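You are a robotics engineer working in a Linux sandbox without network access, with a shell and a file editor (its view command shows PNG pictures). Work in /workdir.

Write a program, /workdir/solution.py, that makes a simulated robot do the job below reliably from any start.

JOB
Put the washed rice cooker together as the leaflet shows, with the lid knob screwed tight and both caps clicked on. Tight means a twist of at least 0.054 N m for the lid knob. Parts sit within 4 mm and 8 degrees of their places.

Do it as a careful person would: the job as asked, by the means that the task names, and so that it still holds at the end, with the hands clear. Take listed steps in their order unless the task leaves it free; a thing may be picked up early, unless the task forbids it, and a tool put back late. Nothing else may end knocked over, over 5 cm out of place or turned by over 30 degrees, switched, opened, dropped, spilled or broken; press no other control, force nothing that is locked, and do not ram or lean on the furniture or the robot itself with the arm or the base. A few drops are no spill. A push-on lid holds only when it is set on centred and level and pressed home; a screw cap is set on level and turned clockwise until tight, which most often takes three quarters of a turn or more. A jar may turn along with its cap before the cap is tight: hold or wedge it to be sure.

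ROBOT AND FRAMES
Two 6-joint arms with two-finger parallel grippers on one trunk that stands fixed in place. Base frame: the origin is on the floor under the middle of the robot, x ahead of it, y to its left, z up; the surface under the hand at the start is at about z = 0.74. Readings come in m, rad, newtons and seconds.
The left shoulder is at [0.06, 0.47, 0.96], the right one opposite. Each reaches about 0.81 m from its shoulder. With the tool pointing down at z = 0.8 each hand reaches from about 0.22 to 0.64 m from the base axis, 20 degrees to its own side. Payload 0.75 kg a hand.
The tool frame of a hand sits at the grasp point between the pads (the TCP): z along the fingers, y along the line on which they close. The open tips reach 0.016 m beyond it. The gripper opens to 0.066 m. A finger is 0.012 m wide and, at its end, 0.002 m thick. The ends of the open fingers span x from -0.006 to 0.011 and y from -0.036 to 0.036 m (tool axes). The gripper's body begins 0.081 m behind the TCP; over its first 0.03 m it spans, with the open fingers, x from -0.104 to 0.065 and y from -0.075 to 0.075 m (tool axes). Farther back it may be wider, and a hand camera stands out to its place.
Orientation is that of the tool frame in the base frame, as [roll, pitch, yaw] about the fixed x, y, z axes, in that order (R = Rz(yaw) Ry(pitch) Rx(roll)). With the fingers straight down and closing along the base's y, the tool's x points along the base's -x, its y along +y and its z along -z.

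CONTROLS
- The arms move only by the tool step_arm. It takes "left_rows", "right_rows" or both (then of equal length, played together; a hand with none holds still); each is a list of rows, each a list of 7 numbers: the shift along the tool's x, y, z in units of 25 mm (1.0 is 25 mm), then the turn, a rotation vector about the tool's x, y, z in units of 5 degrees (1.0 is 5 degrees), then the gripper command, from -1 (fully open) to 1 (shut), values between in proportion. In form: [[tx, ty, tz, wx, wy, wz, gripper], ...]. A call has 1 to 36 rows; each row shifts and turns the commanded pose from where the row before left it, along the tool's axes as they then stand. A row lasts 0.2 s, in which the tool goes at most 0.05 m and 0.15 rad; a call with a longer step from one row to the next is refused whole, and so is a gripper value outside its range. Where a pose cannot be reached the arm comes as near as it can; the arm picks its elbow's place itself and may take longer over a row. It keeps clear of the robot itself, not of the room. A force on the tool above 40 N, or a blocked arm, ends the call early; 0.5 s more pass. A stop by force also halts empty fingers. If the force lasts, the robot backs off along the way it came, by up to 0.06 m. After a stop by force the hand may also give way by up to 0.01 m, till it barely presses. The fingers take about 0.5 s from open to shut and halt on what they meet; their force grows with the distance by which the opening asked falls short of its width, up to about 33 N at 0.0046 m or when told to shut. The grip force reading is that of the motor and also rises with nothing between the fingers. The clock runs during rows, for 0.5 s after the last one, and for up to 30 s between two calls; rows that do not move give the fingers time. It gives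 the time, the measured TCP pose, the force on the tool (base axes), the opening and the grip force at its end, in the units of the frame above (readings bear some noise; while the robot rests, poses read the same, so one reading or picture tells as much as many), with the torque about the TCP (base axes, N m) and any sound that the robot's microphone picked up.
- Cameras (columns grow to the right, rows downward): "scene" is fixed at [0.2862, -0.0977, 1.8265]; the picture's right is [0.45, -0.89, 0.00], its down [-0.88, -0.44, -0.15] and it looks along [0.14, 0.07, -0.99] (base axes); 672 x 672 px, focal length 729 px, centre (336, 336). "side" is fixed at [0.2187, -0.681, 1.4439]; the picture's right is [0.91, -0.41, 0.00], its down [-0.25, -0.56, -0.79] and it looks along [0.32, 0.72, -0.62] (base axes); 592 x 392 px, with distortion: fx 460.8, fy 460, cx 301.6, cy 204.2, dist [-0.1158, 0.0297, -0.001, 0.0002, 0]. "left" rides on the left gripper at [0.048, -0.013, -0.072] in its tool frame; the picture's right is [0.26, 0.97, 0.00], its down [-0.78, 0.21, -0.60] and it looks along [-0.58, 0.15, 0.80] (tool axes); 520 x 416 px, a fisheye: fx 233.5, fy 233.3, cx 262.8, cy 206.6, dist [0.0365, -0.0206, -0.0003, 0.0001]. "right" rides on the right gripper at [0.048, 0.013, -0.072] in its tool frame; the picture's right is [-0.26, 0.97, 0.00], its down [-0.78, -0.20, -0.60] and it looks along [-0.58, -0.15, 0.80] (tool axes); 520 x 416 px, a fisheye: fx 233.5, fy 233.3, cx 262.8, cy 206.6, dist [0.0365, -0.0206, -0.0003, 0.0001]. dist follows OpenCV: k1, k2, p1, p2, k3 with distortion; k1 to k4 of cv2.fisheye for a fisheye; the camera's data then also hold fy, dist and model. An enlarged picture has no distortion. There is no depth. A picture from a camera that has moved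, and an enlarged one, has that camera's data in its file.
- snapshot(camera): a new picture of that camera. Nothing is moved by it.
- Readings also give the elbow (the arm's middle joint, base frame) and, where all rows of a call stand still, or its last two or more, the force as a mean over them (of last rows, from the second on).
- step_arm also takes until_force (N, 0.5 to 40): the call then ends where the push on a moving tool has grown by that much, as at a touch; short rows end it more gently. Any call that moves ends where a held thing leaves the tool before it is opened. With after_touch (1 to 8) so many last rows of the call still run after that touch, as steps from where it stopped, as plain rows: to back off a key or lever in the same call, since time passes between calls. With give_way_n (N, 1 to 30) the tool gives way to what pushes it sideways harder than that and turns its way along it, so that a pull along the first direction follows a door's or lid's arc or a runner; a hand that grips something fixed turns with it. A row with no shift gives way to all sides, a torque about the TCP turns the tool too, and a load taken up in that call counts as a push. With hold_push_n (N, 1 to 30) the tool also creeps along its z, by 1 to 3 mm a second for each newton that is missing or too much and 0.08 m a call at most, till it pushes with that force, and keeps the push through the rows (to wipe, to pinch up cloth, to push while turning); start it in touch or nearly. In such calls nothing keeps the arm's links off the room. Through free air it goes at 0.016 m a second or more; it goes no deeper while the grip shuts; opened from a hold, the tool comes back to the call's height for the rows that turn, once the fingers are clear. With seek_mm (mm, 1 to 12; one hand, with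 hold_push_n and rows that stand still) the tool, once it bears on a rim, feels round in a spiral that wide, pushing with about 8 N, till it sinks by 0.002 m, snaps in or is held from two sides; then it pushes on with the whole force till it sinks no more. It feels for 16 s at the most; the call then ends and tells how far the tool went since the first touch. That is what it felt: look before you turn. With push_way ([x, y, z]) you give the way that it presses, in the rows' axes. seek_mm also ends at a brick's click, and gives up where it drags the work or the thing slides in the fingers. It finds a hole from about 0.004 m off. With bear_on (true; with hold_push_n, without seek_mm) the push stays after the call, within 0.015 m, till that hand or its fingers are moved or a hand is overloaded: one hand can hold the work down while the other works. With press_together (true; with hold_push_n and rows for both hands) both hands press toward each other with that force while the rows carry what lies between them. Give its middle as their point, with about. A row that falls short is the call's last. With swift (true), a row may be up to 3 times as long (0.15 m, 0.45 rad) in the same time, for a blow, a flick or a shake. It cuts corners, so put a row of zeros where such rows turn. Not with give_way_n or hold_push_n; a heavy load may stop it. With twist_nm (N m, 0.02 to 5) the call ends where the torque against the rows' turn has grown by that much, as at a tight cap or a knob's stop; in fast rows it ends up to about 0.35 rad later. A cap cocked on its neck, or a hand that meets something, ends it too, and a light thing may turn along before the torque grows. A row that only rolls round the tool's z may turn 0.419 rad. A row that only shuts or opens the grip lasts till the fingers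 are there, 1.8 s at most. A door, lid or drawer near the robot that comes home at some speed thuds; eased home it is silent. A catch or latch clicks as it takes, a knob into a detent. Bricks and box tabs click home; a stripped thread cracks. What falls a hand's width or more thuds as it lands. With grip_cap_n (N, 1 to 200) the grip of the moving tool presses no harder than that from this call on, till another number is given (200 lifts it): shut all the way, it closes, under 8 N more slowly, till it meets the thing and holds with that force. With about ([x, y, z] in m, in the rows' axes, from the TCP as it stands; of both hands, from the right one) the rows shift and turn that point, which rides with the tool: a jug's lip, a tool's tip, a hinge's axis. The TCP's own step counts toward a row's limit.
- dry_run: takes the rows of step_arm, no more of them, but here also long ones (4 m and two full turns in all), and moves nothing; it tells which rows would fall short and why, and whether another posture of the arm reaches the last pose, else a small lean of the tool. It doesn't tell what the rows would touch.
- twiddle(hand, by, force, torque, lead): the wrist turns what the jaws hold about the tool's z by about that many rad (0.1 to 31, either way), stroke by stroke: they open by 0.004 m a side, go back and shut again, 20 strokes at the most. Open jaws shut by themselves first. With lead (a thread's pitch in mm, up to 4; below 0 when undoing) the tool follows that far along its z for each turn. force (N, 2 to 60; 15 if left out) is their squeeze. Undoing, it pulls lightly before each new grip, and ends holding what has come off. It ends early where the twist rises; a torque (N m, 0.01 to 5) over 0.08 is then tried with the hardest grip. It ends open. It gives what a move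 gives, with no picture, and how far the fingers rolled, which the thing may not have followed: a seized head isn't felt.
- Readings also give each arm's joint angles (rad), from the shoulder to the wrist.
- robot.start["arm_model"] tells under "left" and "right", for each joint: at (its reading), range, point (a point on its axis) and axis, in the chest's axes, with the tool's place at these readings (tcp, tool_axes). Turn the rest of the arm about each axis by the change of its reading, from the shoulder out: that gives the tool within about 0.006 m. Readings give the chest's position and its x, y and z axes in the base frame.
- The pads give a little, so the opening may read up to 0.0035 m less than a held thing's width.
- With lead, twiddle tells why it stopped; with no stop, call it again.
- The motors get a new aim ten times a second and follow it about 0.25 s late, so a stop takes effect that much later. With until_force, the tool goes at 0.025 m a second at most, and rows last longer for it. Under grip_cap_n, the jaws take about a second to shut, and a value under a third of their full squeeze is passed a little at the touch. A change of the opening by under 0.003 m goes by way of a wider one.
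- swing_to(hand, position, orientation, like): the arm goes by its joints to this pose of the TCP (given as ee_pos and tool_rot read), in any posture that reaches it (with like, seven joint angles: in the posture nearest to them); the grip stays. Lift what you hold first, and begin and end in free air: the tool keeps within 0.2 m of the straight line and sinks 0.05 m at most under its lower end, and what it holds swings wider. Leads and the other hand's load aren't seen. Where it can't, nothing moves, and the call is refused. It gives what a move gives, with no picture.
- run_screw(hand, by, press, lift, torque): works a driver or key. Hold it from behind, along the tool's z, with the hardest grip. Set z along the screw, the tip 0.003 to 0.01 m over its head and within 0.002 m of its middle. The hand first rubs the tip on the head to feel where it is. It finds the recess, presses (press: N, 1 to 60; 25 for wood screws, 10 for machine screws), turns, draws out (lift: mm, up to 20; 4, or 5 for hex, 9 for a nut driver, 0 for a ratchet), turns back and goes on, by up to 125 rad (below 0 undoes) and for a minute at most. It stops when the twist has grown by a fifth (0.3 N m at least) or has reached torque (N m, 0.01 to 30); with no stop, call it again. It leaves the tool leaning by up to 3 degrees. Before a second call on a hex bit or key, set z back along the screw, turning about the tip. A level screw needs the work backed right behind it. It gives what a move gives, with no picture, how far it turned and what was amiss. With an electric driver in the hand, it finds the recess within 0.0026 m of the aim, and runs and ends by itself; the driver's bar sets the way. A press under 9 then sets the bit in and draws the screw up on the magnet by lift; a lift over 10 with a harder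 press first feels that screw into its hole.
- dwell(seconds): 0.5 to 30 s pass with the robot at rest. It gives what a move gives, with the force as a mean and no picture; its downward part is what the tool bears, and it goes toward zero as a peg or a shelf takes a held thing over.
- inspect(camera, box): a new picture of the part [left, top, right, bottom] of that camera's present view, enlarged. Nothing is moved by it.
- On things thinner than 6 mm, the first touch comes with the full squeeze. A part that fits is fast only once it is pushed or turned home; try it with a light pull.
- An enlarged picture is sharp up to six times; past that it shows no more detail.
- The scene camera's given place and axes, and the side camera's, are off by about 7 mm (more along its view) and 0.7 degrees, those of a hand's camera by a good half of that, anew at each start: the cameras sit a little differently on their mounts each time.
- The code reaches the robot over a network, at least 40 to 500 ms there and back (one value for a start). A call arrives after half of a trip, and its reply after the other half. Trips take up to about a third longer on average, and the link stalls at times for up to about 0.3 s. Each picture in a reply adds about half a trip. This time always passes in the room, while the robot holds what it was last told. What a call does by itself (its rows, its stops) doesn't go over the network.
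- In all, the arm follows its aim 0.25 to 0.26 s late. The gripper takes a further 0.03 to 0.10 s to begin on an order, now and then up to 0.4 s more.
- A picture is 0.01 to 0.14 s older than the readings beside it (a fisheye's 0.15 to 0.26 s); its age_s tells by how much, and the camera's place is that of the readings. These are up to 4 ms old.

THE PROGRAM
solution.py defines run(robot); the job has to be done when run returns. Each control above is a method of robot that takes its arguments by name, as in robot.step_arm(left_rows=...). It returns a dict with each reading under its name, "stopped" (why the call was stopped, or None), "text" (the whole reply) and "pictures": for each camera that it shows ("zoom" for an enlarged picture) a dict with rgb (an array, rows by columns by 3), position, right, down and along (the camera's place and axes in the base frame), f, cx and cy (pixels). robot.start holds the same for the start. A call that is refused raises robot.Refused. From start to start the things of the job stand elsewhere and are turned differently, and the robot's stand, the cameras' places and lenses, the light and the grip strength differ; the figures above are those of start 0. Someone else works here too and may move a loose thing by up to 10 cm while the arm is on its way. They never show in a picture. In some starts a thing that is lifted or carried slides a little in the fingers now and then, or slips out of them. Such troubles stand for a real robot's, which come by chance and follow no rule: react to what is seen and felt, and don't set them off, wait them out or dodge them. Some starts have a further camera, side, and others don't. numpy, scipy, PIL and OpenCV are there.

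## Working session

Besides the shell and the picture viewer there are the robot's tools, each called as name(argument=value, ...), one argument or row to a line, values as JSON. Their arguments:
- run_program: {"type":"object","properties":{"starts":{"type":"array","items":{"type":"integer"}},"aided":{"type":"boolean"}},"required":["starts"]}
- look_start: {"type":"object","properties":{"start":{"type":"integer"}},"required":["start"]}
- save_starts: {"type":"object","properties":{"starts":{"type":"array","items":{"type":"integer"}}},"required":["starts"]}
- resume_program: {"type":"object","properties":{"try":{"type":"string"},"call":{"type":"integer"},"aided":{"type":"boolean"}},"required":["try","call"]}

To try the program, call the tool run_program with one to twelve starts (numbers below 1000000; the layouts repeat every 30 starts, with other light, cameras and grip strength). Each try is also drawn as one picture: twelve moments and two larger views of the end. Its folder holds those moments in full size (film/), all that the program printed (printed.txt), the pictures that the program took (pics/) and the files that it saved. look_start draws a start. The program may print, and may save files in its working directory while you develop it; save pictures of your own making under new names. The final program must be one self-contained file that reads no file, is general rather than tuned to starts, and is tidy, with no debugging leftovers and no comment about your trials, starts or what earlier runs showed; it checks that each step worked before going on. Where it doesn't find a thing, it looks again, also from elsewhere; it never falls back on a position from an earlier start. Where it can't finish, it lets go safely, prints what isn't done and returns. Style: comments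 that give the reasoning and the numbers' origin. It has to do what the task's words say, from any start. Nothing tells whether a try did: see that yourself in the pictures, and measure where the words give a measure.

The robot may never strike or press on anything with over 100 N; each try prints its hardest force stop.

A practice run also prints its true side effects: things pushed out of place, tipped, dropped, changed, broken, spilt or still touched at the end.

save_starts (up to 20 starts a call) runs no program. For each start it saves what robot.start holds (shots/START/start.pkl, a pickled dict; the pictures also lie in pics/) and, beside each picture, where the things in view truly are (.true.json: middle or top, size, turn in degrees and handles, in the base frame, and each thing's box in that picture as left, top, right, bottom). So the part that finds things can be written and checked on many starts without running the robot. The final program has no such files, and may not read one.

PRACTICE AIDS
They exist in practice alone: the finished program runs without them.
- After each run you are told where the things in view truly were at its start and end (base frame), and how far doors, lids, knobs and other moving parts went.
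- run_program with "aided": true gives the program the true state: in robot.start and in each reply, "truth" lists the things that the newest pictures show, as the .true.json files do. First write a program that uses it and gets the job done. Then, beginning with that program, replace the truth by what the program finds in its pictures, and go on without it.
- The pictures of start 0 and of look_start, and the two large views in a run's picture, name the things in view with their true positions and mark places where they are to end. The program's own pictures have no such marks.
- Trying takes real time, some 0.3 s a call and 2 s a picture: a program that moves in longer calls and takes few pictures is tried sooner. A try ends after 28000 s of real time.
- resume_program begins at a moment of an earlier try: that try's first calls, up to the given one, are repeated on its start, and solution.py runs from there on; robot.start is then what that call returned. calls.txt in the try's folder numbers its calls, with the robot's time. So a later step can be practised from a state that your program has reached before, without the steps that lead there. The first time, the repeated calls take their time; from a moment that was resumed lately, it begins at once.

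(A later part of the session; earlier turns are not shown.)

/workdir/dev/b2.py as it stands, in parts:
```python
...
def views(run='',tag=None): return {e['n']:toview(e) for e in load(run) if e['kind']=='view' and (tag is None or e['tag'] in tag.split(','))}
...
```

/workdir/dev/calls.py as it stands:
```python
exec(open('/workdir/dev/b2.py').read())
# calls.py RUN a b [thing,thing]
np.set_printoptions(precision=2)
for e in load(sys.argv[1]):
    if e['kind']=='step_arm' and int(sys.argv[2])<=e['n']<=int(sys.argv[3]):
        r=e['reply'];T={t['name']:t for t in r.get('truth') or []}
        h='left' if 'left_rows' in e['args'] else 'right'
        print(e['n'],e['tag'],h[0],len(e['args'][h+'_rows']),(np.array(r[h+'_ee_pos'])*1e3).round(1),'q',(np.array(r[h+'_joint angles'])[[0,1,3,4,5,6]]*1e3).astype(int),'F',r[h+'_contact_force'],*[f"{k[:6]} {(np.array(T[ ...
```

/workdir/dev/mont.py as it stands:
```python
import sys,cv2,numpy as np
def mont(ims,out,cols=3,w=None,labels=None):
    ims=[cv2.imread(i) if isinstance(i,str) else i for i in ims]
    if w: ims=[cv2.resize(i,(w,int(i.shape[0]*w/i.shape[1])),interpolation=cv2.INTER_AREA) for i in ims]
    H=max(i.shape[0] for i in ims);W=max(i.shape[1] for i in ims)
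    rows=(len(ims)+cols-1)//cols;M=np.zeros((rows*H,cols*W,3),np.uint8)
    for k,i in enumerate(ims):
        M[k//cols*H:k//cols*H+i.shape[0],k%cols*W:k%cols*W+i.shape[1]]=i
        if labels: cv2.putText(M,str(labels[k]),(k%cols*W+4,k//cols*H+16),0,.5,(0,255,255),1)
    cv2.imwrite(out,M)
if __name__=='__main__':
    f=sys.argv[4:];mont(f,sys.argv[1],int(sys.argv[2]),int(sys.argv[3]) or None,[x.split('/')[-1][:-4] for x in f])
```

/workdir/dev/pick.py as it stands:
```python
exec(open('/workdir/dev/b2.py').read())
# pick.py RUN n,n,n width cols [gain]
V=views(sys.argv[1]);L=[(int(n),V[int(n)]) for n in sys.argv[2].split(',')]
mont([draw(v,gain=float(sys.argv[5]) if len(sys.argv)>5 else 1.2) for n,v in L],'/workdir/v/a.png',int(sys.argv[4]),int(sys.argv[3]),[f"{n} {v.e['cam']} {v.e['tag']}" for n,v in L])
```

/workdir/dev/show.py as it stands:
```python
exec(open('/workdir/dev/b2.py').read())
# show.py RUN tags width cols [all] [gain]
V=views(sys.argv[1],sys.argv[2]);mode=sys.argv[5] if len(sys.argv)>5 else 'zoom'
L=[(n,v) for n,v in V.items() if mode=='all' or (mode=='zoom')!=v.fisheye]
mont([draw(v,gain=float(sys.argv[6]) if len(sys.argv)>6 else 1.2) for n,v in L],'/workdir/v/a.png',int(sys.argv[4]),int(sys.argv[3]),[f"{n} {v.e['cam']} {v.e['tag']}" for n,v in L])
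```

```bash
cd /workdir && awk -F'[][ ]' '$2>=300 && $2<=600' runs/037_start62/notes.txt | grep -v "   sink" | cut -c1-235 | head -120
```

```text
[307 451s] push pad [  1.8  -0.5 166.6] w 30.2 gf 28 F [-3.6  4.1  8.6] M [-22.   8. -15.]
[308 466s] turn pad [ -1.3  -2.8 166.7] w 30.2 gf 28 F [-10.2   4.7   6.3] M [ 13. -28.  14.]
[316 484s] push pad [  1.2  -0.4 165.8] w 30.7 gf 28 F [-3.6  2.4  7.3] M [-13.   1.  -5.]
[317 495s] turn pad [ -1.6  -2.3 165.9] w 30.7 gf 28 F [-8.9  4.3  4.8] M [  4. -31.   9.]
[324 508s] push pad [  0.9  -0.  165.8] w 31.0 gf 28 F [-7.8  9.7  5.9] M [-10.   2.  -1.]
[325 520s] turn pad [ -1.1  -3.1 166. ] w 31.0 gf 28 F [-9.3  3.8  3.1] M [  5. -27.  10.]
[335 542s] push pad [ -0.1  -0.3 164.6] w 30.7 gf 28 F [-1.2 -0.8  7.4] M [ 9. 18. 12.]
[336 555s] turn pad [ -0.5  -1.3 164.6] w 30.7 gf 28 F [-7.9  3.9  4.7] M [  8. -29.  14.]
[341 566s] lid 0.47 0.47
[341 566s] TURNED [-329.5   -6.1  323.4    0.1] centre [-0.5 -0.5]
[341 566s]    truth  lid knob [565.  54. 910.] y-162.0 t0; cooker li [565.  54. 889.] y-91.0 t0; steam bas [565.  54. 867.] y-45.0 t0; inner pot [565.  55. 834.] y-150.0 t0; rice cook [551.  65. 802.] y-90.0 t0;
[341 566s] strokes left 4 -82.5 lean 50.0
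[349 578s] push pad [  1.2  -0.4 164.7] w 30.2 gf 28 F [-4.8  6.2  4.6] M [-17.  -9. -10.]
[350 591s] turn pad [ -0.8  -0.  164.8] w 30.2 gf 28 F [-9.9  4.7  4.5] M [  8. -36.  12.]
[358 610s] push pad [  1.   -0.2 166.2] w 30.7 gf 28 F [-1.1  0.1  6.4] M [ 4. 16. 16.]
[359 627s] turn pad [ -0.2  -0.8 166.1] w 30.5 gf 28 F [-10.    5.5   3.6] M [  6. -34.  13.]
[367 648s] push pad [  0.2  -0.1 166.3] w 31.0 gf 28 F [-6.2  7.1  5.6] M [-26.   5. -12.]
[368 663s] turn pad [  0.1  -2.1 166.6] w 31.0 gf 28 F [-10.4   5.3   3.4] M [  6. -26.   7.]
[377 682s] push pad [ -0.3   0.5 164.8] w 31.0 gf 28 F [-5.8  4.9  6.6] M [ 3. 10. 10.]
[378 697s] turn pad [  0.4  -0.7 164.8] w 31.0 gf 28 F [-7.9  3.6  3.8] M [  0. -35.  14.]
[383 708s] lid 0.54 0.46
[383 708s] TURNED [-331.3   -9.   645.7   -8.9] centre [-0.3 -0.7]
[383 708s]    truth  lid knob [565.  54. 909.] y-136.0 t0; cooker li [565.  54. 889.] y-99.0 t0; steam bas [566.  53. 867.] y-45.0 t0; inner pot [566.  55. 834.] y-150.0 t0; rice cook [552.  65. 802.] y-90.0 t0;
[383 708s] strokes left 4 -82.5 lean 50.0
[390 719s] push pad [  1.1   0.2 166.7] w 30.0 gf 28 F [-4.   3.9  7.1] M [10. 19. 10.]
[391 733s] turn pad [  0.3  -0.3 166.9] w 30.0 gf 28 F [-9.2  4.3  3.9] M [  6. -37.  15.]
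[400 749s] push pad [  0.8   0.9 165.5] w 30.5 gf 28 F [-3.9  5.5  7. ] M [-19.   3.  -4.]
[401 763s] turn pad [  0.6  -1.6 165.4] w 30.2 gf 28 F [-8.6  4.8  4.6] M [  1. -35.  13.]
[410 782s] push pad [  0.8  -0.2 166.1] w 31.0 gf 28 F [-0.8 -1.2  8.5] M [-5. 12.  9.]
[411 794s] turn pad [  0.5   0.3 166.2] w 31.0 gf 28 F [-9.3  5.   5.8] M [  5. -28.  11.]
[420 809s] push pad [  0.1   0.5 164.2] w 31.0 gf 28 F [-1.  -1.3  8. ] M [-12.   6.   4.]
[421 822s] turn pad [  0.9   0.8 164.3] w 31.0 gf 28 F [-8.   3.8  3.6] M [  4. -38.  12.]
[426 833s] lid 0.59 0.47
[426 833s] TURNED [-330.4   -8.1  968.1  -17. ] centre [ 0.5 -0.4]
[426 833s]    truth  lid knob [567.  54. 908.] y-109.0 t0; cooker li [567.  54. 889.] y-107.0 t0; steam bas [566.  54. 867.] y-45.0 t0; inner pot [566.  54. 834.] y-150.0 t0; rice cook [552.  65. 802.] y-90.0 t0;
[426 833s] strokes left 2 -58.46918143971328 lean 50.0
[434 844s] push pad [  0.8   0.7 166. ] w 30.5 gf 28 F [-4.7  3.1  8.2] M [-9.  4. -1.]
[435 855s] turn pad [  0.3  -0.2 166. ] w 30.2 gf 28 F [-7.9  4.2  5.3] M [  2. -29.  15.]
[446 874s] push pad [  0.4   2.1 164.5] w 30.7 gf 28 F [-6.5  8.3  5.1] M [-16.  -4. -11.]
[447 888s] turn pad [  1.1   0.3 164.7] w 30.5 gf 28 F [-8.   4.9  5.1] M [  4. -34.  27.]
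[452 896s] lid 0.6 0.45
[452 896s] TURNED [-117.2  -16.8 1068.4  -33.8] centre [ 0.8 -0.3]
[452 896s]    truth  lid knob [567.  54. 908.] y131.0 t0; cooker li [567.  54. 889.] y-124.0 t0; steam bas [567.  54. 867.] y-54.0 t0; inner pot [567.  54. 834.] y-158.0 t0; rice cook [552.  65. 802.] y-90.0 t0;
[452 897s] strokes left 1 41.79318889566114 lean 50.0
[460 905s] push pad [  0.4   1.8 165.6] w 30.5 gf 28 F [-1.1  1.1  1.4] M [-7.  2.  0.]
[461 914s] turn pad [  0.9   2.6 165.4] w 30.5 gf 28 F [-5.1  7.   0.9] M [-11.   0. -14.]
[466 924s] lid 0.57 0.46
[466 924s] TURNED [  40.9   41.6 1069.1    7.8] centre [2.3 1.9]
[466 924s]    truth  lid knob [568.  56. 908.] y172.0 t0; cooker li [568.  56. 889.] y-83.0 t0; steam bas [567.  54. 867.] y-53.0 t0; inner pot [567.  54. 834.] y-158.0 t0; rice cook [552.  65. 802.] y-90.0 t0;
[466 924s] strokes left 1 -7.7853560066489695 lean 50.0
[475 937s] push pad [ -0.3   1.1 163.6] w 31.0 gf 28 F [-7.7  7.7 10.5] M [-14.   4.   3.]
[476 949s] turn pad [ -0.8  -1.3 163.8] w 31.0 gf 28 F [-6.7  5.3  8.1] M [ 11. -11.   7.]
[481 958s] lid 0.58 0.47
[481 958s] TURNED [  -7.5   -7.6 1068.9    0.1] centre [ 0.7 -3.4]
[481 958s]    truth  lid knob [567.  51. 908.] y164.0 t0; cooker li [567.  51. 889.] y-90.0 t0; steam bas [567.  52. 867.] y-54.0 t0; inner pot [567.  53. 834.] y-159.0 t0; rice cook [552.  65. 802.] y-90.0 t0;
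[481 958s] strokes left 1 7.859871602311164 lean 50.0
[490 969s] push pad [ -1.1   2.1 165.7] w 30.7 gf 28 F [ 1.9 -1.1  3.6] M [17.  5. -4.]
[491 977s] turn pad [ -0.9   3.8 165.8] w 30.5 gf 28 F [-6.7  6.9  2. ] M [-24.   0. -10.]
[496 988s] lid 0.58 0.44
[496 988s] TURNED [   7.7    6.9 1068.1    7. ] centre [3.  0.5]
[496 988s]    truth  lid knob [569.  54. 908.] y172.0 t0; cooker li [569.  54. 889.] y-83.0 t0; steam bas [568.  53. 867.] y-54.0 t0; inner pot [567.  53. 834.] y-159.0 t0; rice cook [552.  65. 802.] y-90.0 t0;
[496 988s] strokes left 1 -7.016545143882466 lean 50.0
[504 999s] push pad [ -1.    1.8 166.3] w 30.5 gf 28 F [-4.3  3.9 11.8] M [-4. 13.  4.]
[505 1009s] turn pad [ -2.9   0.  166.5] w 30.5 gf 28 F [-8.2  6.6  9.8] M [ -4. -35.  12.]
[510 1017s] lid 0.6 0.46
[510 1017s] TURNED [  -6.7   -6.3 1068.5    0.7] centre [ 0.5 -3.9]
[510 1017s]    truth  lid knob [567.  50. 908.] y165.0 t0; cooker li [567.  50. 889.] y-90.0 t0; steam bas [567.  52. 867.] y-55.0 t0; inner pot [568.  53. 834.] y-159.0 t0; rice cook [552.  65. 802.] y-90.0 t0;
[510 1017s] strokes left 1 7.325414737147107 lean 50.0
[518 1025s] push pad [ -3.8   2.8 166.4] w 30.0 gf 28 F [ 2.  -1.4  3.5] M [16. -3. -4.]
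[519 1033s] turn pad [ -2.2   3.7 166.5] w 30.0 gf 28 F [-5.9  6.1  1.3] M [-10. -12.  -7.]
[524 1043s] lid 0.57 0.46
[524 1043s] TURNED [   7.5    6.9 1067.8    7.6] centre [ 4.3 -1.5]
[524 1043s]    truth  lid knob [570.  53. 908.] y172.0 t0; cooker li [570.  53. 889.] y-83.0 t0; steam bas [569.  53. 867.] y-55.0 t0; inner pot [568.  53. 834.] y-159.0 t0; rice cook [552.  65. 802.] y-90.0 t0;
[524 1043s] strokes left 1 -7.555591467401451 lean 50.0
[532 1057s] push pad [ -2.3   4.6 165.1] w 29.3 gf 28 F [-6.2  5.4 11.3] M [  8. -15.   7.]
[533 1076s] turn pad [ -1.5   3.5 165.8] w 28.3 gf 28 F [-8.1  6.9  9.5] M [-15. -24.  17.]
[538 1093s] lid 0.58 0.47
[538 1093s] TURNED [  -6.8   -1.1 1073.5    6.5] centre [ 6.1 -4.4]
[538 1093s]    truth  lid knob [572.  50. 908.] y170.0 t0; cooker li [572.  50. 889.] y-84.0 t0; steam bas [571.  51. 867.] y-56.0 t0; inner pot [568.  52. 834.] y-160.0 t0; rice cook [552.  65. 802.] y-90.0 t0;
[538 1093s] strokes left 1 -14.999999999999998 lean 50.0
[545 1107s] TROUBLE the fingers do not hold it
[549 1122s] cooker 0.64 [ 0.8 -0.6 -0.  -0.  -0.  -0.8]
[551 1124s] search lid knob [-190.   356.    13.2] 0.1
[552 1125s] search lid knob [-222.   356.    13.2] 0.12
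[553 1127s] search lid knob [  6.2  -4.4 158.3] 0.59
[554 1128s] lid 0.59 0.46
[554 1128s] strokes left 1 -14.999999999999998 lean 50.0
[563 1142s] push pad [  1.2  -1.2 166.8] w 30.2 gf 28 F [-2.9  1.8  9.6] M [-16. -26. -12.]
[564 1160s] turn pad [  1.3  -0.1 166.7] w 30.0 gf 28 F [-8.4  5.9  6.3] M [-17. -18.   4.]
[569 1177s] lid 0.58 0.46
[569 1177s] TURNED [ -14.5   -5.1 1082.9    3.1] centre [ 4.9 -5.2]
[569 1177s]    truth  lid knob [572.  48. 908.] y167.0 t0; cooker li [572.  48. 889.] y-87.0 t0; steam bas [571.  50. 867.] y-55.0 t0; inner pot [569.  52. 834.] y-160.0 t0; rice cook [552.  64. 802.] y-90.0 t0;
[569 1177s] strokes left 1 4.888177056359437 lean 50.0
[577 1194s] push pad [ -2.4   2.3 166. ] w 28.1 gf 28 F [-2.7  2.   2.9] M [-6. -8. -3.]
[578 1208s] turn pad [ -2.2   2.  166.5] w 27.8 gf 28 F [-9.1  8.8  1.9] M [-16.  -1.  -8.]
[583 1220s] lid 0.57 0.47
[583 1220s] TURNED [   4.9    4.9 1083.     8.1] centre [ 5.5 -4.1]
[583 1220s]    truth  lid knob [572.  49. 908.] y172.0 t0; cooker li [572.  49. 889.] y-83.0 t0; steam bas [571.  50. 867.] y-54.0 t0; inner pot [569.  52. 834.] y-160.0 t0; rice cook [552.  64. 802.] y-90.0 t0;
[583 1220s] strokes left 1 -8.058163656026801 lean 50.0
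[590 1236s] push pad [ -2.5   1.9 166.1] w 27.6 gf 28 F [-8.   7.4 12. ] M [-19.   6.  -4.]
[591 1253s] turn pad [ -0.5   1.6 167.1] w 26.4 gf 28 F [-10.1   7.2   9.8] M [-19. -10.   3.]
[592 1259s]    >> stopped in row 3 (left hand): the held thing left the tool; the commanded pose is now the measured one stopped in row 3 (left hand): the held thing left the tool; the commanded pose is now the measured one
[592 1259s] TROUBLE stopped in row 3 (left hand): the held thing left the tool; the commanded pose is now the measured one
[596 1270s] cooker 0.64 [ 1.3 -1.  -0.  -0.  -0.  -1.7]
[598 1272s] search lid knob [-192.   358.    13.2] 0.13
[599 1273s] search lid knob [-222.   358.    13.2] 0.17
[600 1274s] search lid knob [  6.2  -4.7 158.3] 0.58
[600 1274s] FIT lid knob True {'lid knob', 'switch cap'}
[600 1274s]    truth lid knob lid knob [572.  48. 908.] y171.0 t0; rice cook [553.  64. 802.] y-90.0 t0;
[600 1274s] SAVED s6.pkl after call 600
```

```bash
cd /workdir && awk -F'[][ ]' '$2>=610 && $2<=772' runs/037_start60/notes.txt | cut -c1-150 | head -130; awk -F'[][ ]' '$2>=917 && $2<=960' runs/037_start64/notes.txt | cut -c1-150
```

```text
[610 1122s]    sink [-0.6 -0.5 -0.9 -1.4  6.  -2. ] balk 1.8 Fz 1.5
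[611 1124s] open pad [  -0.2 -100.3   81.7] w 66.1 gf 0 F [3.  2.8 1.5] M [-12.   1.   5.]
[613 1126s] look paddle holder 0.64 376 [-0.9  0.1 -1.7 11.3  1.9 11.3]
[613 1126s] FIT paddle holder True {'switch cap', 'lid knob', 'vent cap'}
[613 1126s]    truth paddle holder paddle ho [516. -43. 821.] y-89.0 t1; rice cook [502.  65. 802.] y-90.0 t0;
[613 1126s] SAVED s8.pkl after call 613
[615 1130s] cooker 0.6 [ 0.3  0.1 -0.   0.  -0.  -4.2]
[616 1131s] check paddle 0.46 [  0.5  -0.4  -0.   -0.9   1.1 -10.1]
[616 1131s] ===== paddle Rw9:37@178>37@0
[618 1133s] look paddle 0.46 146 [-3.5 -0.1  1.2  0.5 12.9  3. ]
[623 1137s] pick miss [ 0.   0.2 -0.6  0.3 -2.8  1.2]
[624 1140s] shut pad [-161.2 -276.6  128.2] w 8.1 gf 20 F [3.3 1.9 3.4] M [-6.  5.  1.]
[625 1144s] lifted pad [-161.6 -277.1  182.7] w 8.1 gf 19 F [ 0.8 -0.3 -3.6] M [  1. -20.  -2.]
[631 1155s] held 0.39 0.39 80 [-1.   0.   0.3 -4.3 -6.1  9.2]
[631 1155s] base paddle holder 0.43 31 [-0.3 -1.3 -0.1 17.1 35.5  3.4]
[631 1155s] room [0.5 0.5 0.4] free 30.0 elbow 0.92
[633 1157s] peck 0 [0. 0.] hover [ -0.2  -0.5 -42.6  11.2  -7.2  -0.6]
[634 1158s]    sink [ -0.2   0.  -39.8   9.6  -7.3   4.1] balk 0.7 Fz 1.3
[635 1159s]    sink [  0.4   0.2 -37.    8.1  -9.3   6.9] balk 0.7 Fz 0.9
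[636 1160s]    sink [ -0.4  -0.4 -36.4   5.7  -7.3   5.1] balk 3.6 Fz 1.4
[637 1161s]    sink [  0.1   0.6 -27.8  12.   -7.1  -6. ] balk 0.0 Fz 1.6
[638 1162s]    sink [ -0.8   0.6 -19.8   5.6  -2.3   3.1] balk 1.9 Fz 1.4
[639 1163s]    sink [ 0.7  0.4 -8.3 -0.  -2.4  3.7] balk 0.0 Fz 1.5
[640 1164s]    sink [-0.1 -0.2 -6.3 -4.   0.5  4.7] balk 3.0 Fz 1.3
[641 1165s]    sink [-0.3 -0.1 -5.5 -0.9  1.6 -3.9] balk 5.7 Fz 1.0
[642 1166s]    sink [ 0.2 -1.6 -1.4 -8.   1.5 -3.4] balk 0.0 Fz 1.4
[643 1169s]    sink [-0.5 -1.1  0.2 -7.3  4.5 -6.8] balk 0.8 Fz 3.3
[644 1175s] open pad [   1.  -101.5  179.8] w 24.9 gf 0 F [-0.3 -0.3 -0.1] M [-3. -8.  1.]
[646 1177s] look paddle 0.39 165 [ -4.1  -8.4   2.  -29.7   1.9 -19.1]
[646 1177s] ===== paddle Rw9:37@-2>37@0
[648 1181s] look paddle 0.47 296 [-0.9  6.6 -0.5 44.1 50.2 12.9]
[653 1187s] pick miss [-0.5 -0.1 -1.5  1.5 -1.8 -2.9]
[654 1189s] shut pad [   2.4 -102.3  181.2] w 8.1 gf 20 F [1.  2.  3.8] M [-2. 17. -8.]
[655 1195s] lifted pad [   0.9 -102.6  232.1] w 8.1 gf 19 F [-5.  -6.9 -2.6] M [  2. -10.   1.]
[661 1201s] held 0.47 0.52 200 [ -1.4   0.2   6.1  28.6 -22.4  41.5]
[661 1202s] base paddle holder 0.53 335 [  0.5  -0.5  -0.6  29.5  -7.7 -13. ]
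[661 1202s] room [0.5 0.5 0.4] free 30.0 elbow 0.88
[664 1205s] peck 0 [0. 0.] hover [ -0.6  -0.1 -41.4  12.3  -8.3   3.5]
[665 1205s]    sink [  0.7   0.2 -36.7  12.5 -12.3   3.4] balk 0.0 Fz 1.3
[666 1206s]    sink [  0.6   0.4 -33.6  14.2 -13.2   0.6] balk 0.4 Fz 1.6
[667 1209s]    sink [  0.6  -1.7 -24.1   4.4 -12.6   2.6] balk 0.5 Fz 2.2
[668 1211s]    sink [ -1.2   0.4 -16.2   6.5  -4.5   6.4] balk 2.1 Fz 1.1
[669 1212s]    sink [-1.3  0.3 -6.7  6.3  0.5  4.4] balk 0.2 Fz 2.0
[670 1213s]    sink [-0.4  0.2 -5.2  5.7 -3.5  3.8] balk 2.0 Fz 2.2
[671 1214s]    sink [ 0.5 -0.8  2.1  2.4 -3.6 -5.5] balk 0.0 Fz 5.3
[672 1218s] open pad [  -1.7 -100.8  181.5] w 24.9 gf 0 F [-1.8 -2.2 -0.5] M [-3. -2.  6.]
[674 1221s] look paddle 0.31 192 [  1.4  -6.1   0.8  11.7 -30.5 -99. ]
[674 1221s] FIT paddle True {'switch cap', 'lid knob', 'vent cap'}
[674 1221s]    truth paddle rice padd [516. -51. 876.] y91.0 t3; rice cook [502.  65. 802.] y-90.0 t0;
[674 1221s] SAVED s9.pkl after call 674
[676 1224s] cooker 0.6 [ 0.3  0.1 -0.   0.  -0.  -4.2]
[677 1225s] check switch cap 0.71 [-0.   1.6  0.  -1.8  2.9  8.7]
[678 1226s] cooker 0.6 [ 0.3  0.1 -0.   0.  -0.  -4.2]
[679 1227s] check drip cup 0.62 [ 0.3 -0.2 -0.   1.4 -1.2 -1.1]
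[680 1228s] cooker 0.6 [ 0.3  0.1 -0.   0.  -0.  -4.2]
[681 1228s] check lid knob 0.58 [-2.6  1.7 -0.  -0.5  0.9  0. ]
[682 1229s] cooker 0.6 [ 0.3  0.1 -0.   0.  -0.  -4.2]
[683 1230s] check vent cap 0.53 [-1.3 -0.6 -0.  -0.3  1.2 -0. ]
[684 1231s] cooker 0.6 [ 0.3  0.1 -0.   0.  -0.1 -4.2]
[685 1232s] check paddle holder 0.37 [ 0.6  1.5  0.  -0.5 -2.2 -7.8]
[686 1233s] cooker 0.6 [ 0.3  0.1 -0.   0.  -0.1 -4.2]
[687 1234s] check paddle 0.31 [-1.7  0.2  0.   1.8  1.  11.9]
[687 1234s] ===== paddle Rw9:37@-4>37@0
[689 1237s] look paddle 0.22 286 [ -3.5  -1.6   1.7  -8.4  -7.  -53.2]
[689 1237s] TROUBLE the paddle is not where it should be
[693 1243s] cooker 0.6 [ 0.3  0.1 -0.   0.  -0.1 -4.2]
[695 1245s] search paddle [   2. -106.   87.] 0.27
[696 1247s] search paddle [  0.2 -98.4 126.5] 0.29
[697 1249s] search paddle [-159.7 -275.    74.5] 0.23
[697 1249s] ===== paddle Rw9:37@0>37@0
[699 1252s] look paddle 0.33 196 [ -2.2   0.5  -0.   14.6  12.6 -58.8]
[704 1256s] pick miss [ 0.8 -0.1 -1.4  6.1 -5.3 -3.9]
[705 1257s] shut pad [  -2.  -106.2  179.5] w 8.1 gf 20 F [3.2 5.3 4.1] M [-5. 13. -8.]
[706 1260s] lifted pad [  -2.3 -106.2  238.3] w 8.1 gf 20 F [ 4.3  5.1 -1.1] M [-12.   9.  -7.]
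[714 1268s] held 0.44 0.53 184 [ 10.    2.2  -6.   24.8 144.7  57.1]
[714 1268s] base paddle holder 0.34 269 [ -0.1   0.9  -0.2  25.6  -6.9 -44.1]
[714 1268s] room [0.5 0.6 0.6] free 30.0 elbow 0.87
[717 1271s] peck 0 [0. 0.] hover [ -0.8   0.5 -41.7  43.3 -33.3  21.1]
[718 1271s]    sink [  0.2   0.2 -39.6  43.3 -33.4  24.1] balk 1.4 Fz 1.3
[719 1273s]    sink [ -1.1  -2.2 -37.4  38.8 -27.4  13. ] balk 1.3 Fz 6.6
[720 1275s]    sink [ -2.7  -1.2 -37.   37.5 -18.5  19.5] balk 4.4 Fz 6.4
[721 1276s]    sink [ -2.8  -0.6 -37.1  36.  -16.7  25.1] balk 7.9 Fz 6.4
[734 1288s] peck 1 [-0.5  0.3] hover [  0.4  -0.1 -37.4  43.1 -28.3  21.2]
[735 1289s]    sink [ -0.2  -0.1 -35.4  43.  -27.3  21.2] balk 1.5 Fz 1.5
[736 1291s]    sink [ -4.3  -1.3 -30.4  39.3 -11.3  11.7] balk 5.0 Fz 10.3
[737 1293s]    sink [ -2.8  -0.9 -28.6  36.  -16.6  18.1] balk 1.7 Fz 9.0
[738 1295s]    sink [  1.2   3.1 -15.4  44.4 -25.2  20.7] balk 0.0 Fz 7.7
[739 1298s]    sink [ -1.9  -0.1  -7.6  28.1 -13.9  12.4] balk 1.4 Fz 12.0
[740 1300s]    sink [-2.6 -1.9 -7.1 17.8 -5.3  9.5] balk 5.5 Fz 12.7
[741 1302s]    sink [-1.4 -0.9 -6.7 19.2 -3.2  8. ] balk 8.6 Fz 14.8
[747 1315s] peck 2 [ 0.  -0.6] hover [ -0.2  -0.1  -8.   26.  -13.9  10.2]
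[748 1317s]    sink [-2.6 -0.9 -6.9 19.3 -8.2 10.9] balk 3.7 Fz 8.8
[749 1319s]    sink [-4.  -1.7 -6.7 18.2  3.8  9.3] balk 7.0 Fz 14.6
[759 1341s] peck 3 [0.8 0.5] hover [ -0.2   0.5  -9.   24.4 -10.   10.9]
[760 1343s]    sink [-3.  -0.6 -5.9 22.4  0.1 -1.4] balk 2.3 Fz 11.7
[761 1345s]    sink [-2.4 -1.1 -5.5 18.3 -1.2  1.3] balk 5.4 Fz 13.6
[762 1348s]    sink [-1.  -1.8 -4.8 12.2 -5.4  5.8] balk 8.2 Fz 13.7
[764 1355s]    >> None heard: thud
[764 1355s] open pad [ -7.2 -97.  185.9] w 25.2 gf 0 F [0.9 2.4 1.9] M [ 7. -5.  5.]
[767 1358s] look paddle 0.16 320 [-11.7   2.4  -2.1   4.3  83.2 -78.3]
[767 1358s] TROUBLE the paddle is not where it should be
[771 1362s] cooker 0.61 [ 0.6  0.9 -0.   0.  -0.1 19. ]
[918 1542s] cooker 0.54 [-0.4 -0.5 -0.   0.   0.1 -8.5]
[919 1543s] check paddle 0.42 [ 0.3 -0.4  0.   0.9  0.7 -2.7]
[919 1543s] ===== paddle Rw9:22@1>22@0
[921 1546s] look paddle 0.44 281 [ 0.1 -1.   0.9  3.1 23.9 -2. ]
[925 1550s] pick miss [ -0.2   0.1  -1.9 -11.    4.2  -6. ]
[926 1551s] shut pad [-156.6 -277.9  129.3] w 7.8 gf 33 F [2.  1.9 2.5] M [-6.  2. -6.]
[927 1554s] lifted pad [-157.6 -278.4  184.3] w 7.8 gf 33 F [ 0.5  0.2 -4. ] M [  9. -12.   1.]
[936 1565s] held 0.47 0.54 180 [ 2.1  1.   3.7 -2.2 -3.3 22.9]
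[936 1565s] base paddle holder 0.54 363 [ 1.4 -0.2 -0.3  1.7 -1.2 12.4]
[936 1565s] room [0.5 0.4 0.4] free 30.0 elbow 0.86
[947 1578s] peck 0 [0. 0.] hover [  0.5   0.3 -42.3   8.   -4.8  -0.5]
[948 1579s]    sink [ -2.2  -1.7 -42.1  -0.5   2.1   2.7] balk 3.6 Fz 2.8
[949 1580s]    sink [  0.9   1.7 -34.3   6.5 -11.8   4.2] balk 0.0 Fz 0.9
[950 1581s]    sink [  1.    1.3 -24.3  11.1  -8.4   3.4] balk 0.0 Fz 2.3
[951 1582s]    sink [ -0.4  -0.8 -15.7   4.6  -2.7  -5.2] balk 1.4 Fz 1.3
[952 1584s]    sink [-0.2 -0.9 -4.3  0.1 -4.6 -1. ] balk 0.0 Fz 2.4
[953 1585s]    sink [-0.2 -0.8 -2.   0.1 -4.5  0.8] balk 1.2 Fz 2.4
[954 1586s]    sink [ 0.2 -0.5 -0.6  0.2 -5.5  1.8] balk 1.6 Fz -0.2
[955 1587s] open pad [  -0.3 -101.1  185. ] w 24.8 gf 0 F [-2.6 -2.8 -1.1] M [10. -1.  6.]
[957 1590s] look paddle 0.27 168 [ -1.1   1.2   1.  -28.6 -19.5  14.6]
[957 1590s] FIT paddle True {'switch cap', 'vent cap'}
[957 1590s]    truth paddle rice padd [ 515. -102.  876.] y-88.0 t3; rice cook [501.  15. 802.] y-90.0 t0;
[957 1590s] SAVED s9.pkl after call 957
[959 1593s] cooker 0.54 [-0.4 -0.5 -0.   0.   0.1 -8.4]
[960 1594s] check switch cap 0.74 [ 0.8 -0.5 -0.  -0.3 -0.5 -9.9]
```

```bash
cd /workdir && awk -F'[][ ]' '$2>=221 && $2<=432' runs/037_start64/notes.txt | cut -c1-130 | awk '!/sink/ || NR<50' | head -90; python3 dev/show.py 037_start64 put 300 6 all 1.3 >/dev/null; python3 - <<'E'
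exec(open('/workdir/dev/b2.py').read())
print([ (n,v.e['cam'],v.e['tag']) for n,v in views('037_start64').items() if 240<n<435])
E
```

```text
[221 322s] check lid 0.57 [ 0.1 -0.  -0.   0.1  0.1 -1.3]
[221 322s] ===== lid Rw5:29@44>30@48
[224 325s] look lid 0.44 597 [  0.1   0.3  -0.5  -0.2   0.7 -21.7]
[230 330s] pick miss [ 0.9  0.7 -0.6 -1.4  7.5  5.2]
[231 332s] shut pad [  67.1 -189.    35.4] w 4.8 gf 33 F [1.7 1.2 3. ] M [17.  4.  5.]
[232 335s] lifted pad [  67.3 -189.7   64.1] w 4.8 gf 33 F [ 0.9  0.8 -5.7] M [  7. -12.  -5.]
[239 347s] held 0.42 0.42 167 [ -0.1   0.2   0.9  -3.4 -22.3   5. ]
[239 347s] base steam basket 0.62 20 [-0.2  0.2 -0.5  3.5 -3.4 -0. ]
[239 347s] room [0.3 0.3 0.3] free 14.0 elbow 0.89
[251 363s] peck 0 [0. 0.] hover [ 0.9  0.6 -6.2  2.8 -4.  -1.4]
[252 365s]    sink [ 0.5  0.7 -6.5  2.8 -4.  -0.3] balk 3.5 Fz -0.5
[253 366s]    sink [-2.  -0.5 -3.3 -4.9  8.5  0.5] balk 0.3 Fz -0.5
[254 369s]    sink [-0.5 -1.1  0.2 -6.3  3.9 -0.3] balk 0.0 Fz -0.3
[255 371s] open pad [ -0.    0.1 155.9] w 20.9 gf 0 F [-3.3 -4.1 -0.9] M [14. -6.  0.]
[258 374s] look lid 0.37 589 [-0.3  0.3 -1.   7.  -5.9 11.8]
[258 374s] FIT lid True {'switch cap'}
[258 374s]    truth lid cooker li [517.   4. 889.] y-86.0 t0; rice cook [501.  15. 802.] y-90.0 t0;
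[258 374s] SAVED s5.pkl after call 258
[260 377s] cooker 0.56 [ 0.1 -0.   0.  -0.   0.   1.3]
[261 378s] check lid knob 0.57 [0.1 0.  0.  1.9 2.3 0.1]
[261 378s] ===== lid knob Rw32:29@-29>30@48
[263 381s] look lid knob 0.49 112 [-1.1 -0.3  0.2  5.1  5.  -0. ]
[268 385s] pick miss [ -0.2   0.3  -0.8 -11.3  -5.8  -5.7]
[269 386s] shut pad [-164.1 -206.    15. ] w 30.7 gf 33 F [ 0.4 -0.6  0.7] M [13. -2.  5.]
[270 388s] lifted pad [-165.  -205.5   46.5] w 30.7 gf 34 F [ 0.5 -0.1 -4.1] M [14.  1.  4.]
[278 399s] held 0.6 0.6 98 [  0.   -0.    0.7   2.7 -16.   -1.4]
[278 399s] base lid 0.39 385 [  0.4   0.3  -0.7  -3.4   0.3 -10.9]
[278 399s] room [0.3 0.3 0.3] free 11.4 elbow 0.78
[290 413s] peck 0 [0. 0.] hover [ 0.5  1.2 -8.5  7.3 -6.9 -0.1]
[291 413s]    sink [-0.7 -0.3 -9.7  0.5 -0.9 -0.3] balk 3.5 Fz 0.5
[292 415s]    sink [-1.3 -1.1 -8.2 -2.1  3.8  0.4] balk 2.0 Fz 4.6
[293 418s]    sink [-0.  -0.8 -6.9 -1.   0.5 -0.6] balk 4.2 Fz 1.3
[294 420s]    sink [-0.4 -1.  -6.4 -5.5  4.4 -1. ] balk 7.2 Fz 7.4
[301 431s] peck 1 [-0.6 -0.1] hover [ -0.2  -0.  -10.3   2.1   2.5   1.6]
[302 432s]    sink [-0.5 -0.4 -9.5 -0.6  2.5  0.5] balk 5.3 Fz 1.5
[303 434s]    sink [-2.1 -1.5 -7.7 -7.7 11.1  0.9] balk 1.7 Fz 8.4
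[304 437s]    sink [-1.1 -0.9 -8.  -8.1  4.5  1. ] balk 5.2 Fz 5.3
[305 442s]    sink [ 0.4  0.2 -7.8 -8.1  4.4 -2.2] balk 8.5 Fz 4.5
[318 461s] peck 2 [ 0.4 -0.4] hover [ -0.5  -0.8 -11.4   1.7   0.5   0.9]
[319 463s]    sink [-0.4 -0.2 -7.7  3.2 -0.9  0.6] balk 0.0 Fz 3.9
[320 465s]    sink [-0.9 -0.7 -7.7 -2.9 -0.2  0.4] balk 3.5 Fz 1.8
[321 467s]    sink [-1.1 -0.7 -7.8 -6.6  3.1  1.2] balk 7.0 Fz 9.7
[324 473s] peck 3 [0.2 0.9] hover [ -0.2   0.2 -10.2  -3.2   2.4  -0.5]
[325 474s]    sink [-0.7 -0.5 -8.  -5.5  4.5  1.3] balk 1.3 Fz 2.4
[326 477s]    sink [-0.5 -0.5 -7.9 -5.8  7.1 -0.9] balk 4.7 Fz 0.9
[327 481s]    sink [ -0.7  -0.8  -7.8 -10.3  11.1  -1.2] balk 8.1 Fz 10.4
[340 511s] peck 4 [-1. -1.] hover [ -0.7  -0.6 -12.   -1.    0.6   2.7]
[341 513s]    sink [-0.6 -0.5 -7.6  0.5 -0.8  2.4] balk 0.0 Fz 6.0
[342 516s]    sink [-0.7 -0.7 -7.6  0.2  1.6 -4.8] balk 3.5 Fz 8.8
[356 554s] peck 5 [1.3 0.4] hover [  0.6  -0.4 -10.5  -5.9   2.5   0.4]
[368 597s] peck 6 [-0.9  0.5] hover [-0.  -0.  -8.9 -1.6 -0.1  1. ]
[374 611s] peck 7 [-0.1 -1.3] hover [  0.   -0.4 -10.   -1.4  -1.5   0.5]
[383 637s] peck 8 [1.2 1.5] hover [  0.3   0.1 -10.2  -9.2   7.8  -0.9]
[395 662s] held 0.53 0.53 94 [  1.8   0.3  -1.1 -18.7 189.4  16.9]
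[395 662s] base lid 0.09 365 [ 0.7  1.2 -0.3 -2.8  2.2 17.2]
[395 662s] TROUBLE the lid is not where it should be
[413 689s] cooker 0.53 [-0.  -0.1  0.   0.   0.   0.9]
[415 691s] search lid knob [-164.  -204.    13.2] 0.56
[415 691s] hole lid knob [-0.  0. -1.] sight 0.92 dark 0.03
[415 691s] ===== lid knob Rw32:29@-29>30@48
[417 695s] look lid knob 0.5 112 [-0.8 -0.4  0.2  5.3  2.9 -0. ]
[422 700s] pick miss [ 0.3 -0.8 -1.  -6.7 -1.8 -6.8]
[423 702s] shut pad [-167.6 -203.    15.1] w 30.4 gf 34 F [0.5 0.7 0.4] M [13.  2.  0.]
[424 704s] lifted pad [-167.6 -202.3   45.7] w 30.4 gf 33 F [-0.4 -0.2 -4.2] M [10. -2.  8.]
[430 714s] held 0.57 0.57 94 [  0.1  -0.    0.8   4.6 -10.   -2.7]
[430 714s] base lid 0.1 437 [-2.  -1.1 -0.4 -0.2 -0.3  2.5]
[430 714s] TROUBLE the lid is not where it should be
[(257, 'right', 'after'), (258, 'right', 'after'), (260, 'scene', 'check'), (261, 'scene', 'check'), (263, 'right', 'pick'), (277, 'right', 'put'), (278, 'right', 'put'), (394, 'right', 'put'), (395, 'right', 'put'), (413, 'scene', 'check'), (414, 'scene', 'check'), (415, 'scene', 'check'), (417, 'right', 'pick'), (429, 'right', 'put'), (430, 'right', 'put')]
```

```bash
cd /workdir && python3 dev/pick.py 037_start64 277,278,394,395,413,430 480 3 1.3 && python3 dev/calls.py 037_start64 279 306 "cooker lid,lid knob" | cut -c1-200
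```

```text
279 put r 4 [515.    4.4 941.7] q [ 791  819  771   59 1042  -73] F [-8.6, -9.3, -3.1] cooker [517   4 889] y-86 t0 lid kn [516   5 924] y-109 t1 
280 put r 3 [516.    4.6 940.8] q [ 791  819  775   56 1033  -66] F [4.3, 3.0, 1.8] cooker [517   4 889] y-86 t0 lid kn [517   5 923] y-110 t0 
281 put r 3 [514.7   3.3 932.8] q [ 791  820  798   56 1018  -66] F [3.7, 3.6, 1.1] cooker [517   4 889] y-86 t0 lid kn [516   4 915] y-110 t1 
282 put r 3 [514.5   3.3 937.5] q [ 791  819  782   56 1037  -66] F [-5.7, -5.3, -2.7] cooker [516   4 889] y-86 t0 lid kn [516   4 920] y-110 t1 
283 put r 3 [516.6   4.2 943. ] q [ 791  819  768   51 1040  -59] F [-6.5, -5.9, -2.9] cooker [516   4 889] y-86 t0 lid kn [518   5 925] y-110 t1 
284 put r 3 [516.6   4.1 938.4] q [ 791  819  782   51 1025  -59] F [4.7, 5.8, 2.7] cooker [516   4 889] y-86 t0 lid kn [518   5 921] y-110 t1 
285 put r 3 [516.1   4.3 938.1] q [ 791  819  784   52 1025  -63] F [5.2, 4.4, 0.6] cooker [516   4 889] y-86 t0 lid kn [518   5 920] y-110 t1 
286 put r 3 [514.5   3.3 939.2] q [ 794  819  777   47 1042  -61] F [-5.0, -6.7, -2.0] cooker [516   4 889] y-86 t0 lid kn [516   4 922] y-110 t1 
287 put r 3 [514.9   4.9 941.3] q [ 794  819  773   51 1040  -61] F [-6.6, -6.5, -2.8] cooker [516   4 889] y-86 t0 lid kn [516   5 924] y-110 t1 
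288 put r 3 [516.    5.2 941.3] q [ 792  819  773   52 1033  -63] F [4.5, 4.6, 1.9] cooker [516   4 889] y-86 t0 lid kn [517   6 924] y-110 t0 
289 put r 3 [515.2   2.8 931. ] q [ 791  820  803   54 1014  -66] F [6.3, 6.4, 1.5] cooker [516   4 889] y-86 t0 lid kn [516   4 913] y-110 t1 
290 put r 3 [515.3   3.  936.7] q [ 791  819  785   52 1031  -65] F [-2.7, -2.6, -0.9] cooker [516   4 889] y-86 t0 lid kn [517   4 919] y-110 t1 
291 put r 3 [516.3   4.2 937.9] q [ 791  819  785   52 1025  -65] F [2.7, 1.8, 0.5] cooker [516   4 889] y-86 t0 lid kn [518   5 920] y-110 t1 
292 put r 3 [516.8   4.9 936.4] q [ 791  819  791   52 1010  -65] F [5.5, 5.6, 4.6] cooker [516   4 889] y-86 t0 lid kn [518   6 919] y-110 t1 
293 put r 3 [515.6   4.7 935.1] q [ 792  817  796   52 1012  -65] F [3.5, 2.4, 1.3] cooker [517   4 889] y-86 t0 lid kn [517   5 918] y-110 t0 
294 put r 3 [515.9   4.7 934.6] q [792 812 812  54 995 -66] F [7.4, 7.5, 7.4] cooker [517   5 889] y-86 t0 lid kn [517   5 917] y-110 t0 
295 put r 3 [513.3   2.  932.6] q [ 791  812  813   54 1016  -66] F [-4.9, -4.3, -3.2] cooker [515   3 889] y-86 t0 lid kn [515   3 915] y-110 t1 
296 put r 3 [515.1   3.5 940.2] q [ 791  812  792   52 1022  -66] F [-5.8, -6.2, -2.7] cooker [515   3 889] y-86 t0 lid kn [517   4 922] y-110 t0 
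297 put r 3 [515.6   4.  937.6] q [ 792  812  803   52 1008  -66] F [-0.2, -0.7, -0.2] cooker [515   3 889] y-86 t0 lid kn [517   5 920] y-110 t0 
298 put r 3 [515.8   4.5 936.6] q [ 792  812  805   52 1004  -66] F [5.4, 5.3, 3.4] cooker [515   3 889] y-86 t0 lid kn [517   5 919] y-110 t0 
299 put r 3 [514.4   3.7 939. ] q [ 794  812  796   49 1025  -52] F [-6.8, -7.4, -2.6] cooker [515   3 889] y-86 t0 lid kn [516   4 921] y-110 t1 
300 put r 3 [515.6   4.3 939. ] q [ 794  812  798   47 1012  -59] F [-1.8, -2.3, -0.6] cooker [515   3 889] y-86 t0 lid kn [517   5 921] y-110 t1 
301 put r 3 [515.1   3.9 938.5] q [ 794  812  798   47 1016  -59] F [-5.0, -4.3, -1.7] cooker [515   3 889] y-86 t0 lid kn [517   5 921] y-110 t1 
302 put r 3 [515.4   4.2 937.7] q [ 792  812  799   49 1010  -61] F [2.4, 2.2, 1.5] cooker [515   3 889] y-86 t0 lid kn [517   5 920] y-110 t1 
303 put r 3 [516.9   5.  935.9] q [792 812 808  51 993 -63] F [5.4, 7.0, 8.4] cooker [515   3 889] y-86 t0 lid kn [518   6 919] y-110 t4 
304 put r 3 [516.    4.4 936.2] q [791 808 813  54 995 -63] F [1.3, 0.3, 5.3] cooker [515   3 889] y-86 t0 lid kn [517   5 919] y-111 t4 
305 put r 3 [514.6   3.3 936. ] q [791 799 829  58 990 -68] F [-4.1, -4.1, 4.5] cooker [514   2 889] y-86 t0 lid kn [516   4 918] y-110 t4 
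306 put r 4 [512.5   1.7 936.2] q [ 791  810  801   58 1033  -68] F [-9.0, -9.1, -2.2] cooker [513   1 889] y-86 t0 lid kn [513   2 919] y-110 t5 
```

View /workdir/v/a.png

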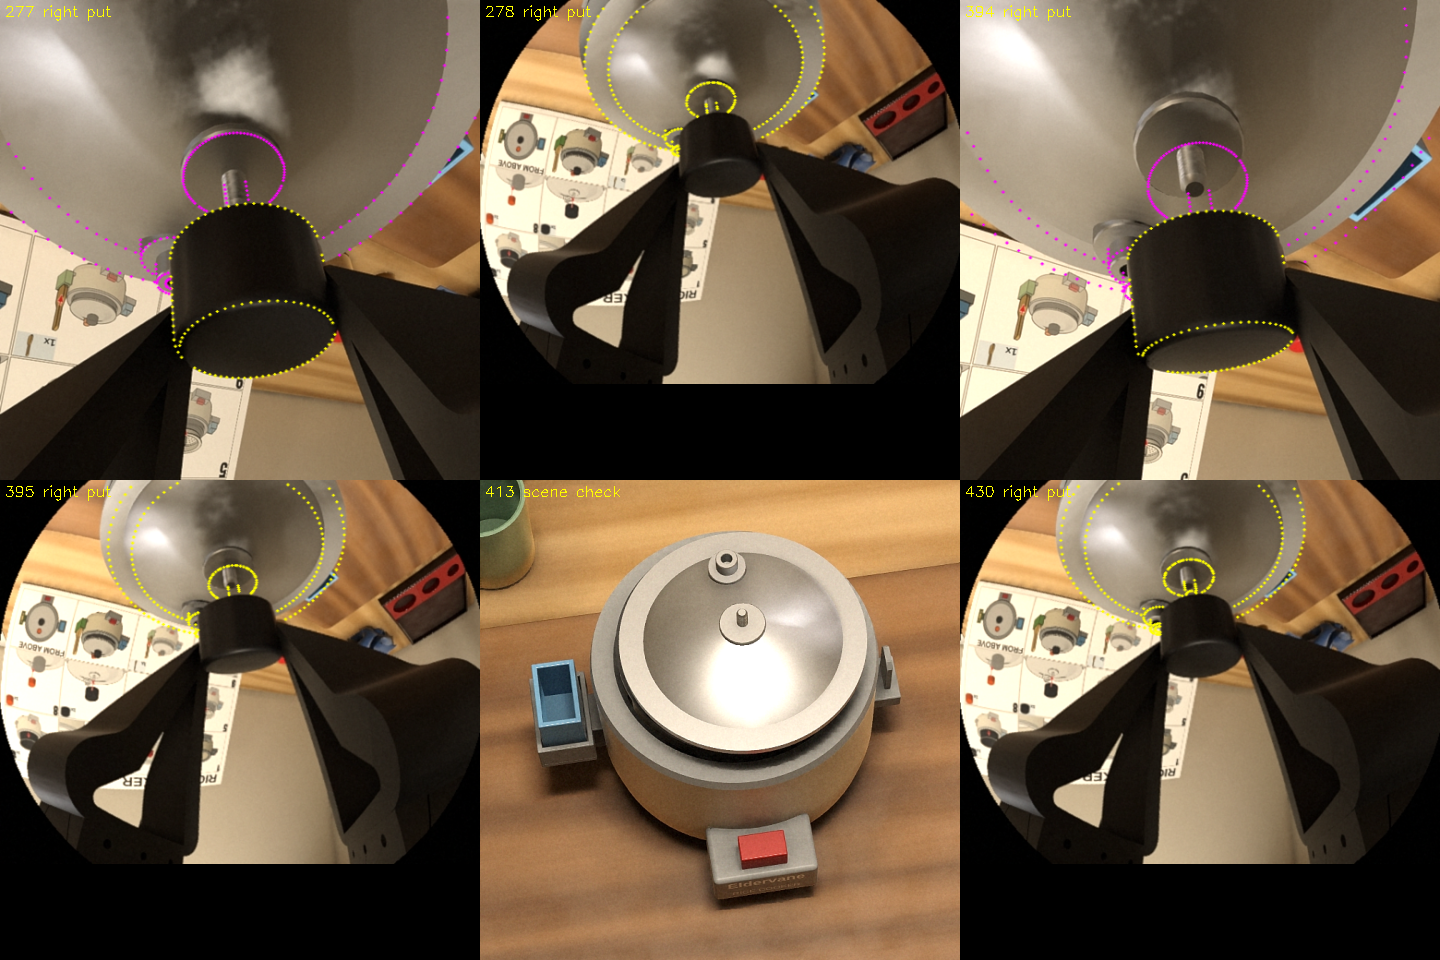

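```bash
cd /workdir && cat dev/slack.py; python3 dev/slack.py 037_start64 right 279 306 2>&1 | cut -c1-200 | tail -32
```

```text
exec(open('/workdir/dev/b2.py').read())
# slack.py RUN a b thing : true centre of the held thing in the read tool frame (world axes)
ref=None
for e in load(sys.argv[1]):
    if int(sys.argv[2])<=e['n']<=int(sys.argv[3]):
        if e['kind']=='view': print(e['n'],'view',e['creep']*1e3 if 'creep' in e else '');continue
        r=e['reply'];T={t['name']:t for t in r.get('truth') or []}
        h='left' if 'left_rows' in e['args'] else 'right'
        if sys.argv[4] not in T: continue
        R=Rotation.from_euler('xyz',r[h+'_tool_rot']).as_matrix();d=(np.array(T[sys.argv[4]]['centre'])-r[h+'_ee_pos'])*1e3
        print(e['n'],e['tag'],len(e['args'][h+'_rows']),np.array(r[h+'_ee_pos'])*1e3,'true',np.array(T[sys.argv[4]]['centre'])*1e3,'d',d,'q',(np.array(r[h+'_joint angles'])[[0,1,3,4,5,6]]*1e3).astype(int),r[h+'_contact_force'])
Traceback (most recent call last):
  File "/workdir/dev/slack.py", line 5, in <module>
    if int(sys.argv[2])<=e['n']<=int(sys.argv[3]):
       ~~~^^^^^^^^^^^^^
ValueError: invalid literal for int() with base 10: 'right'
```

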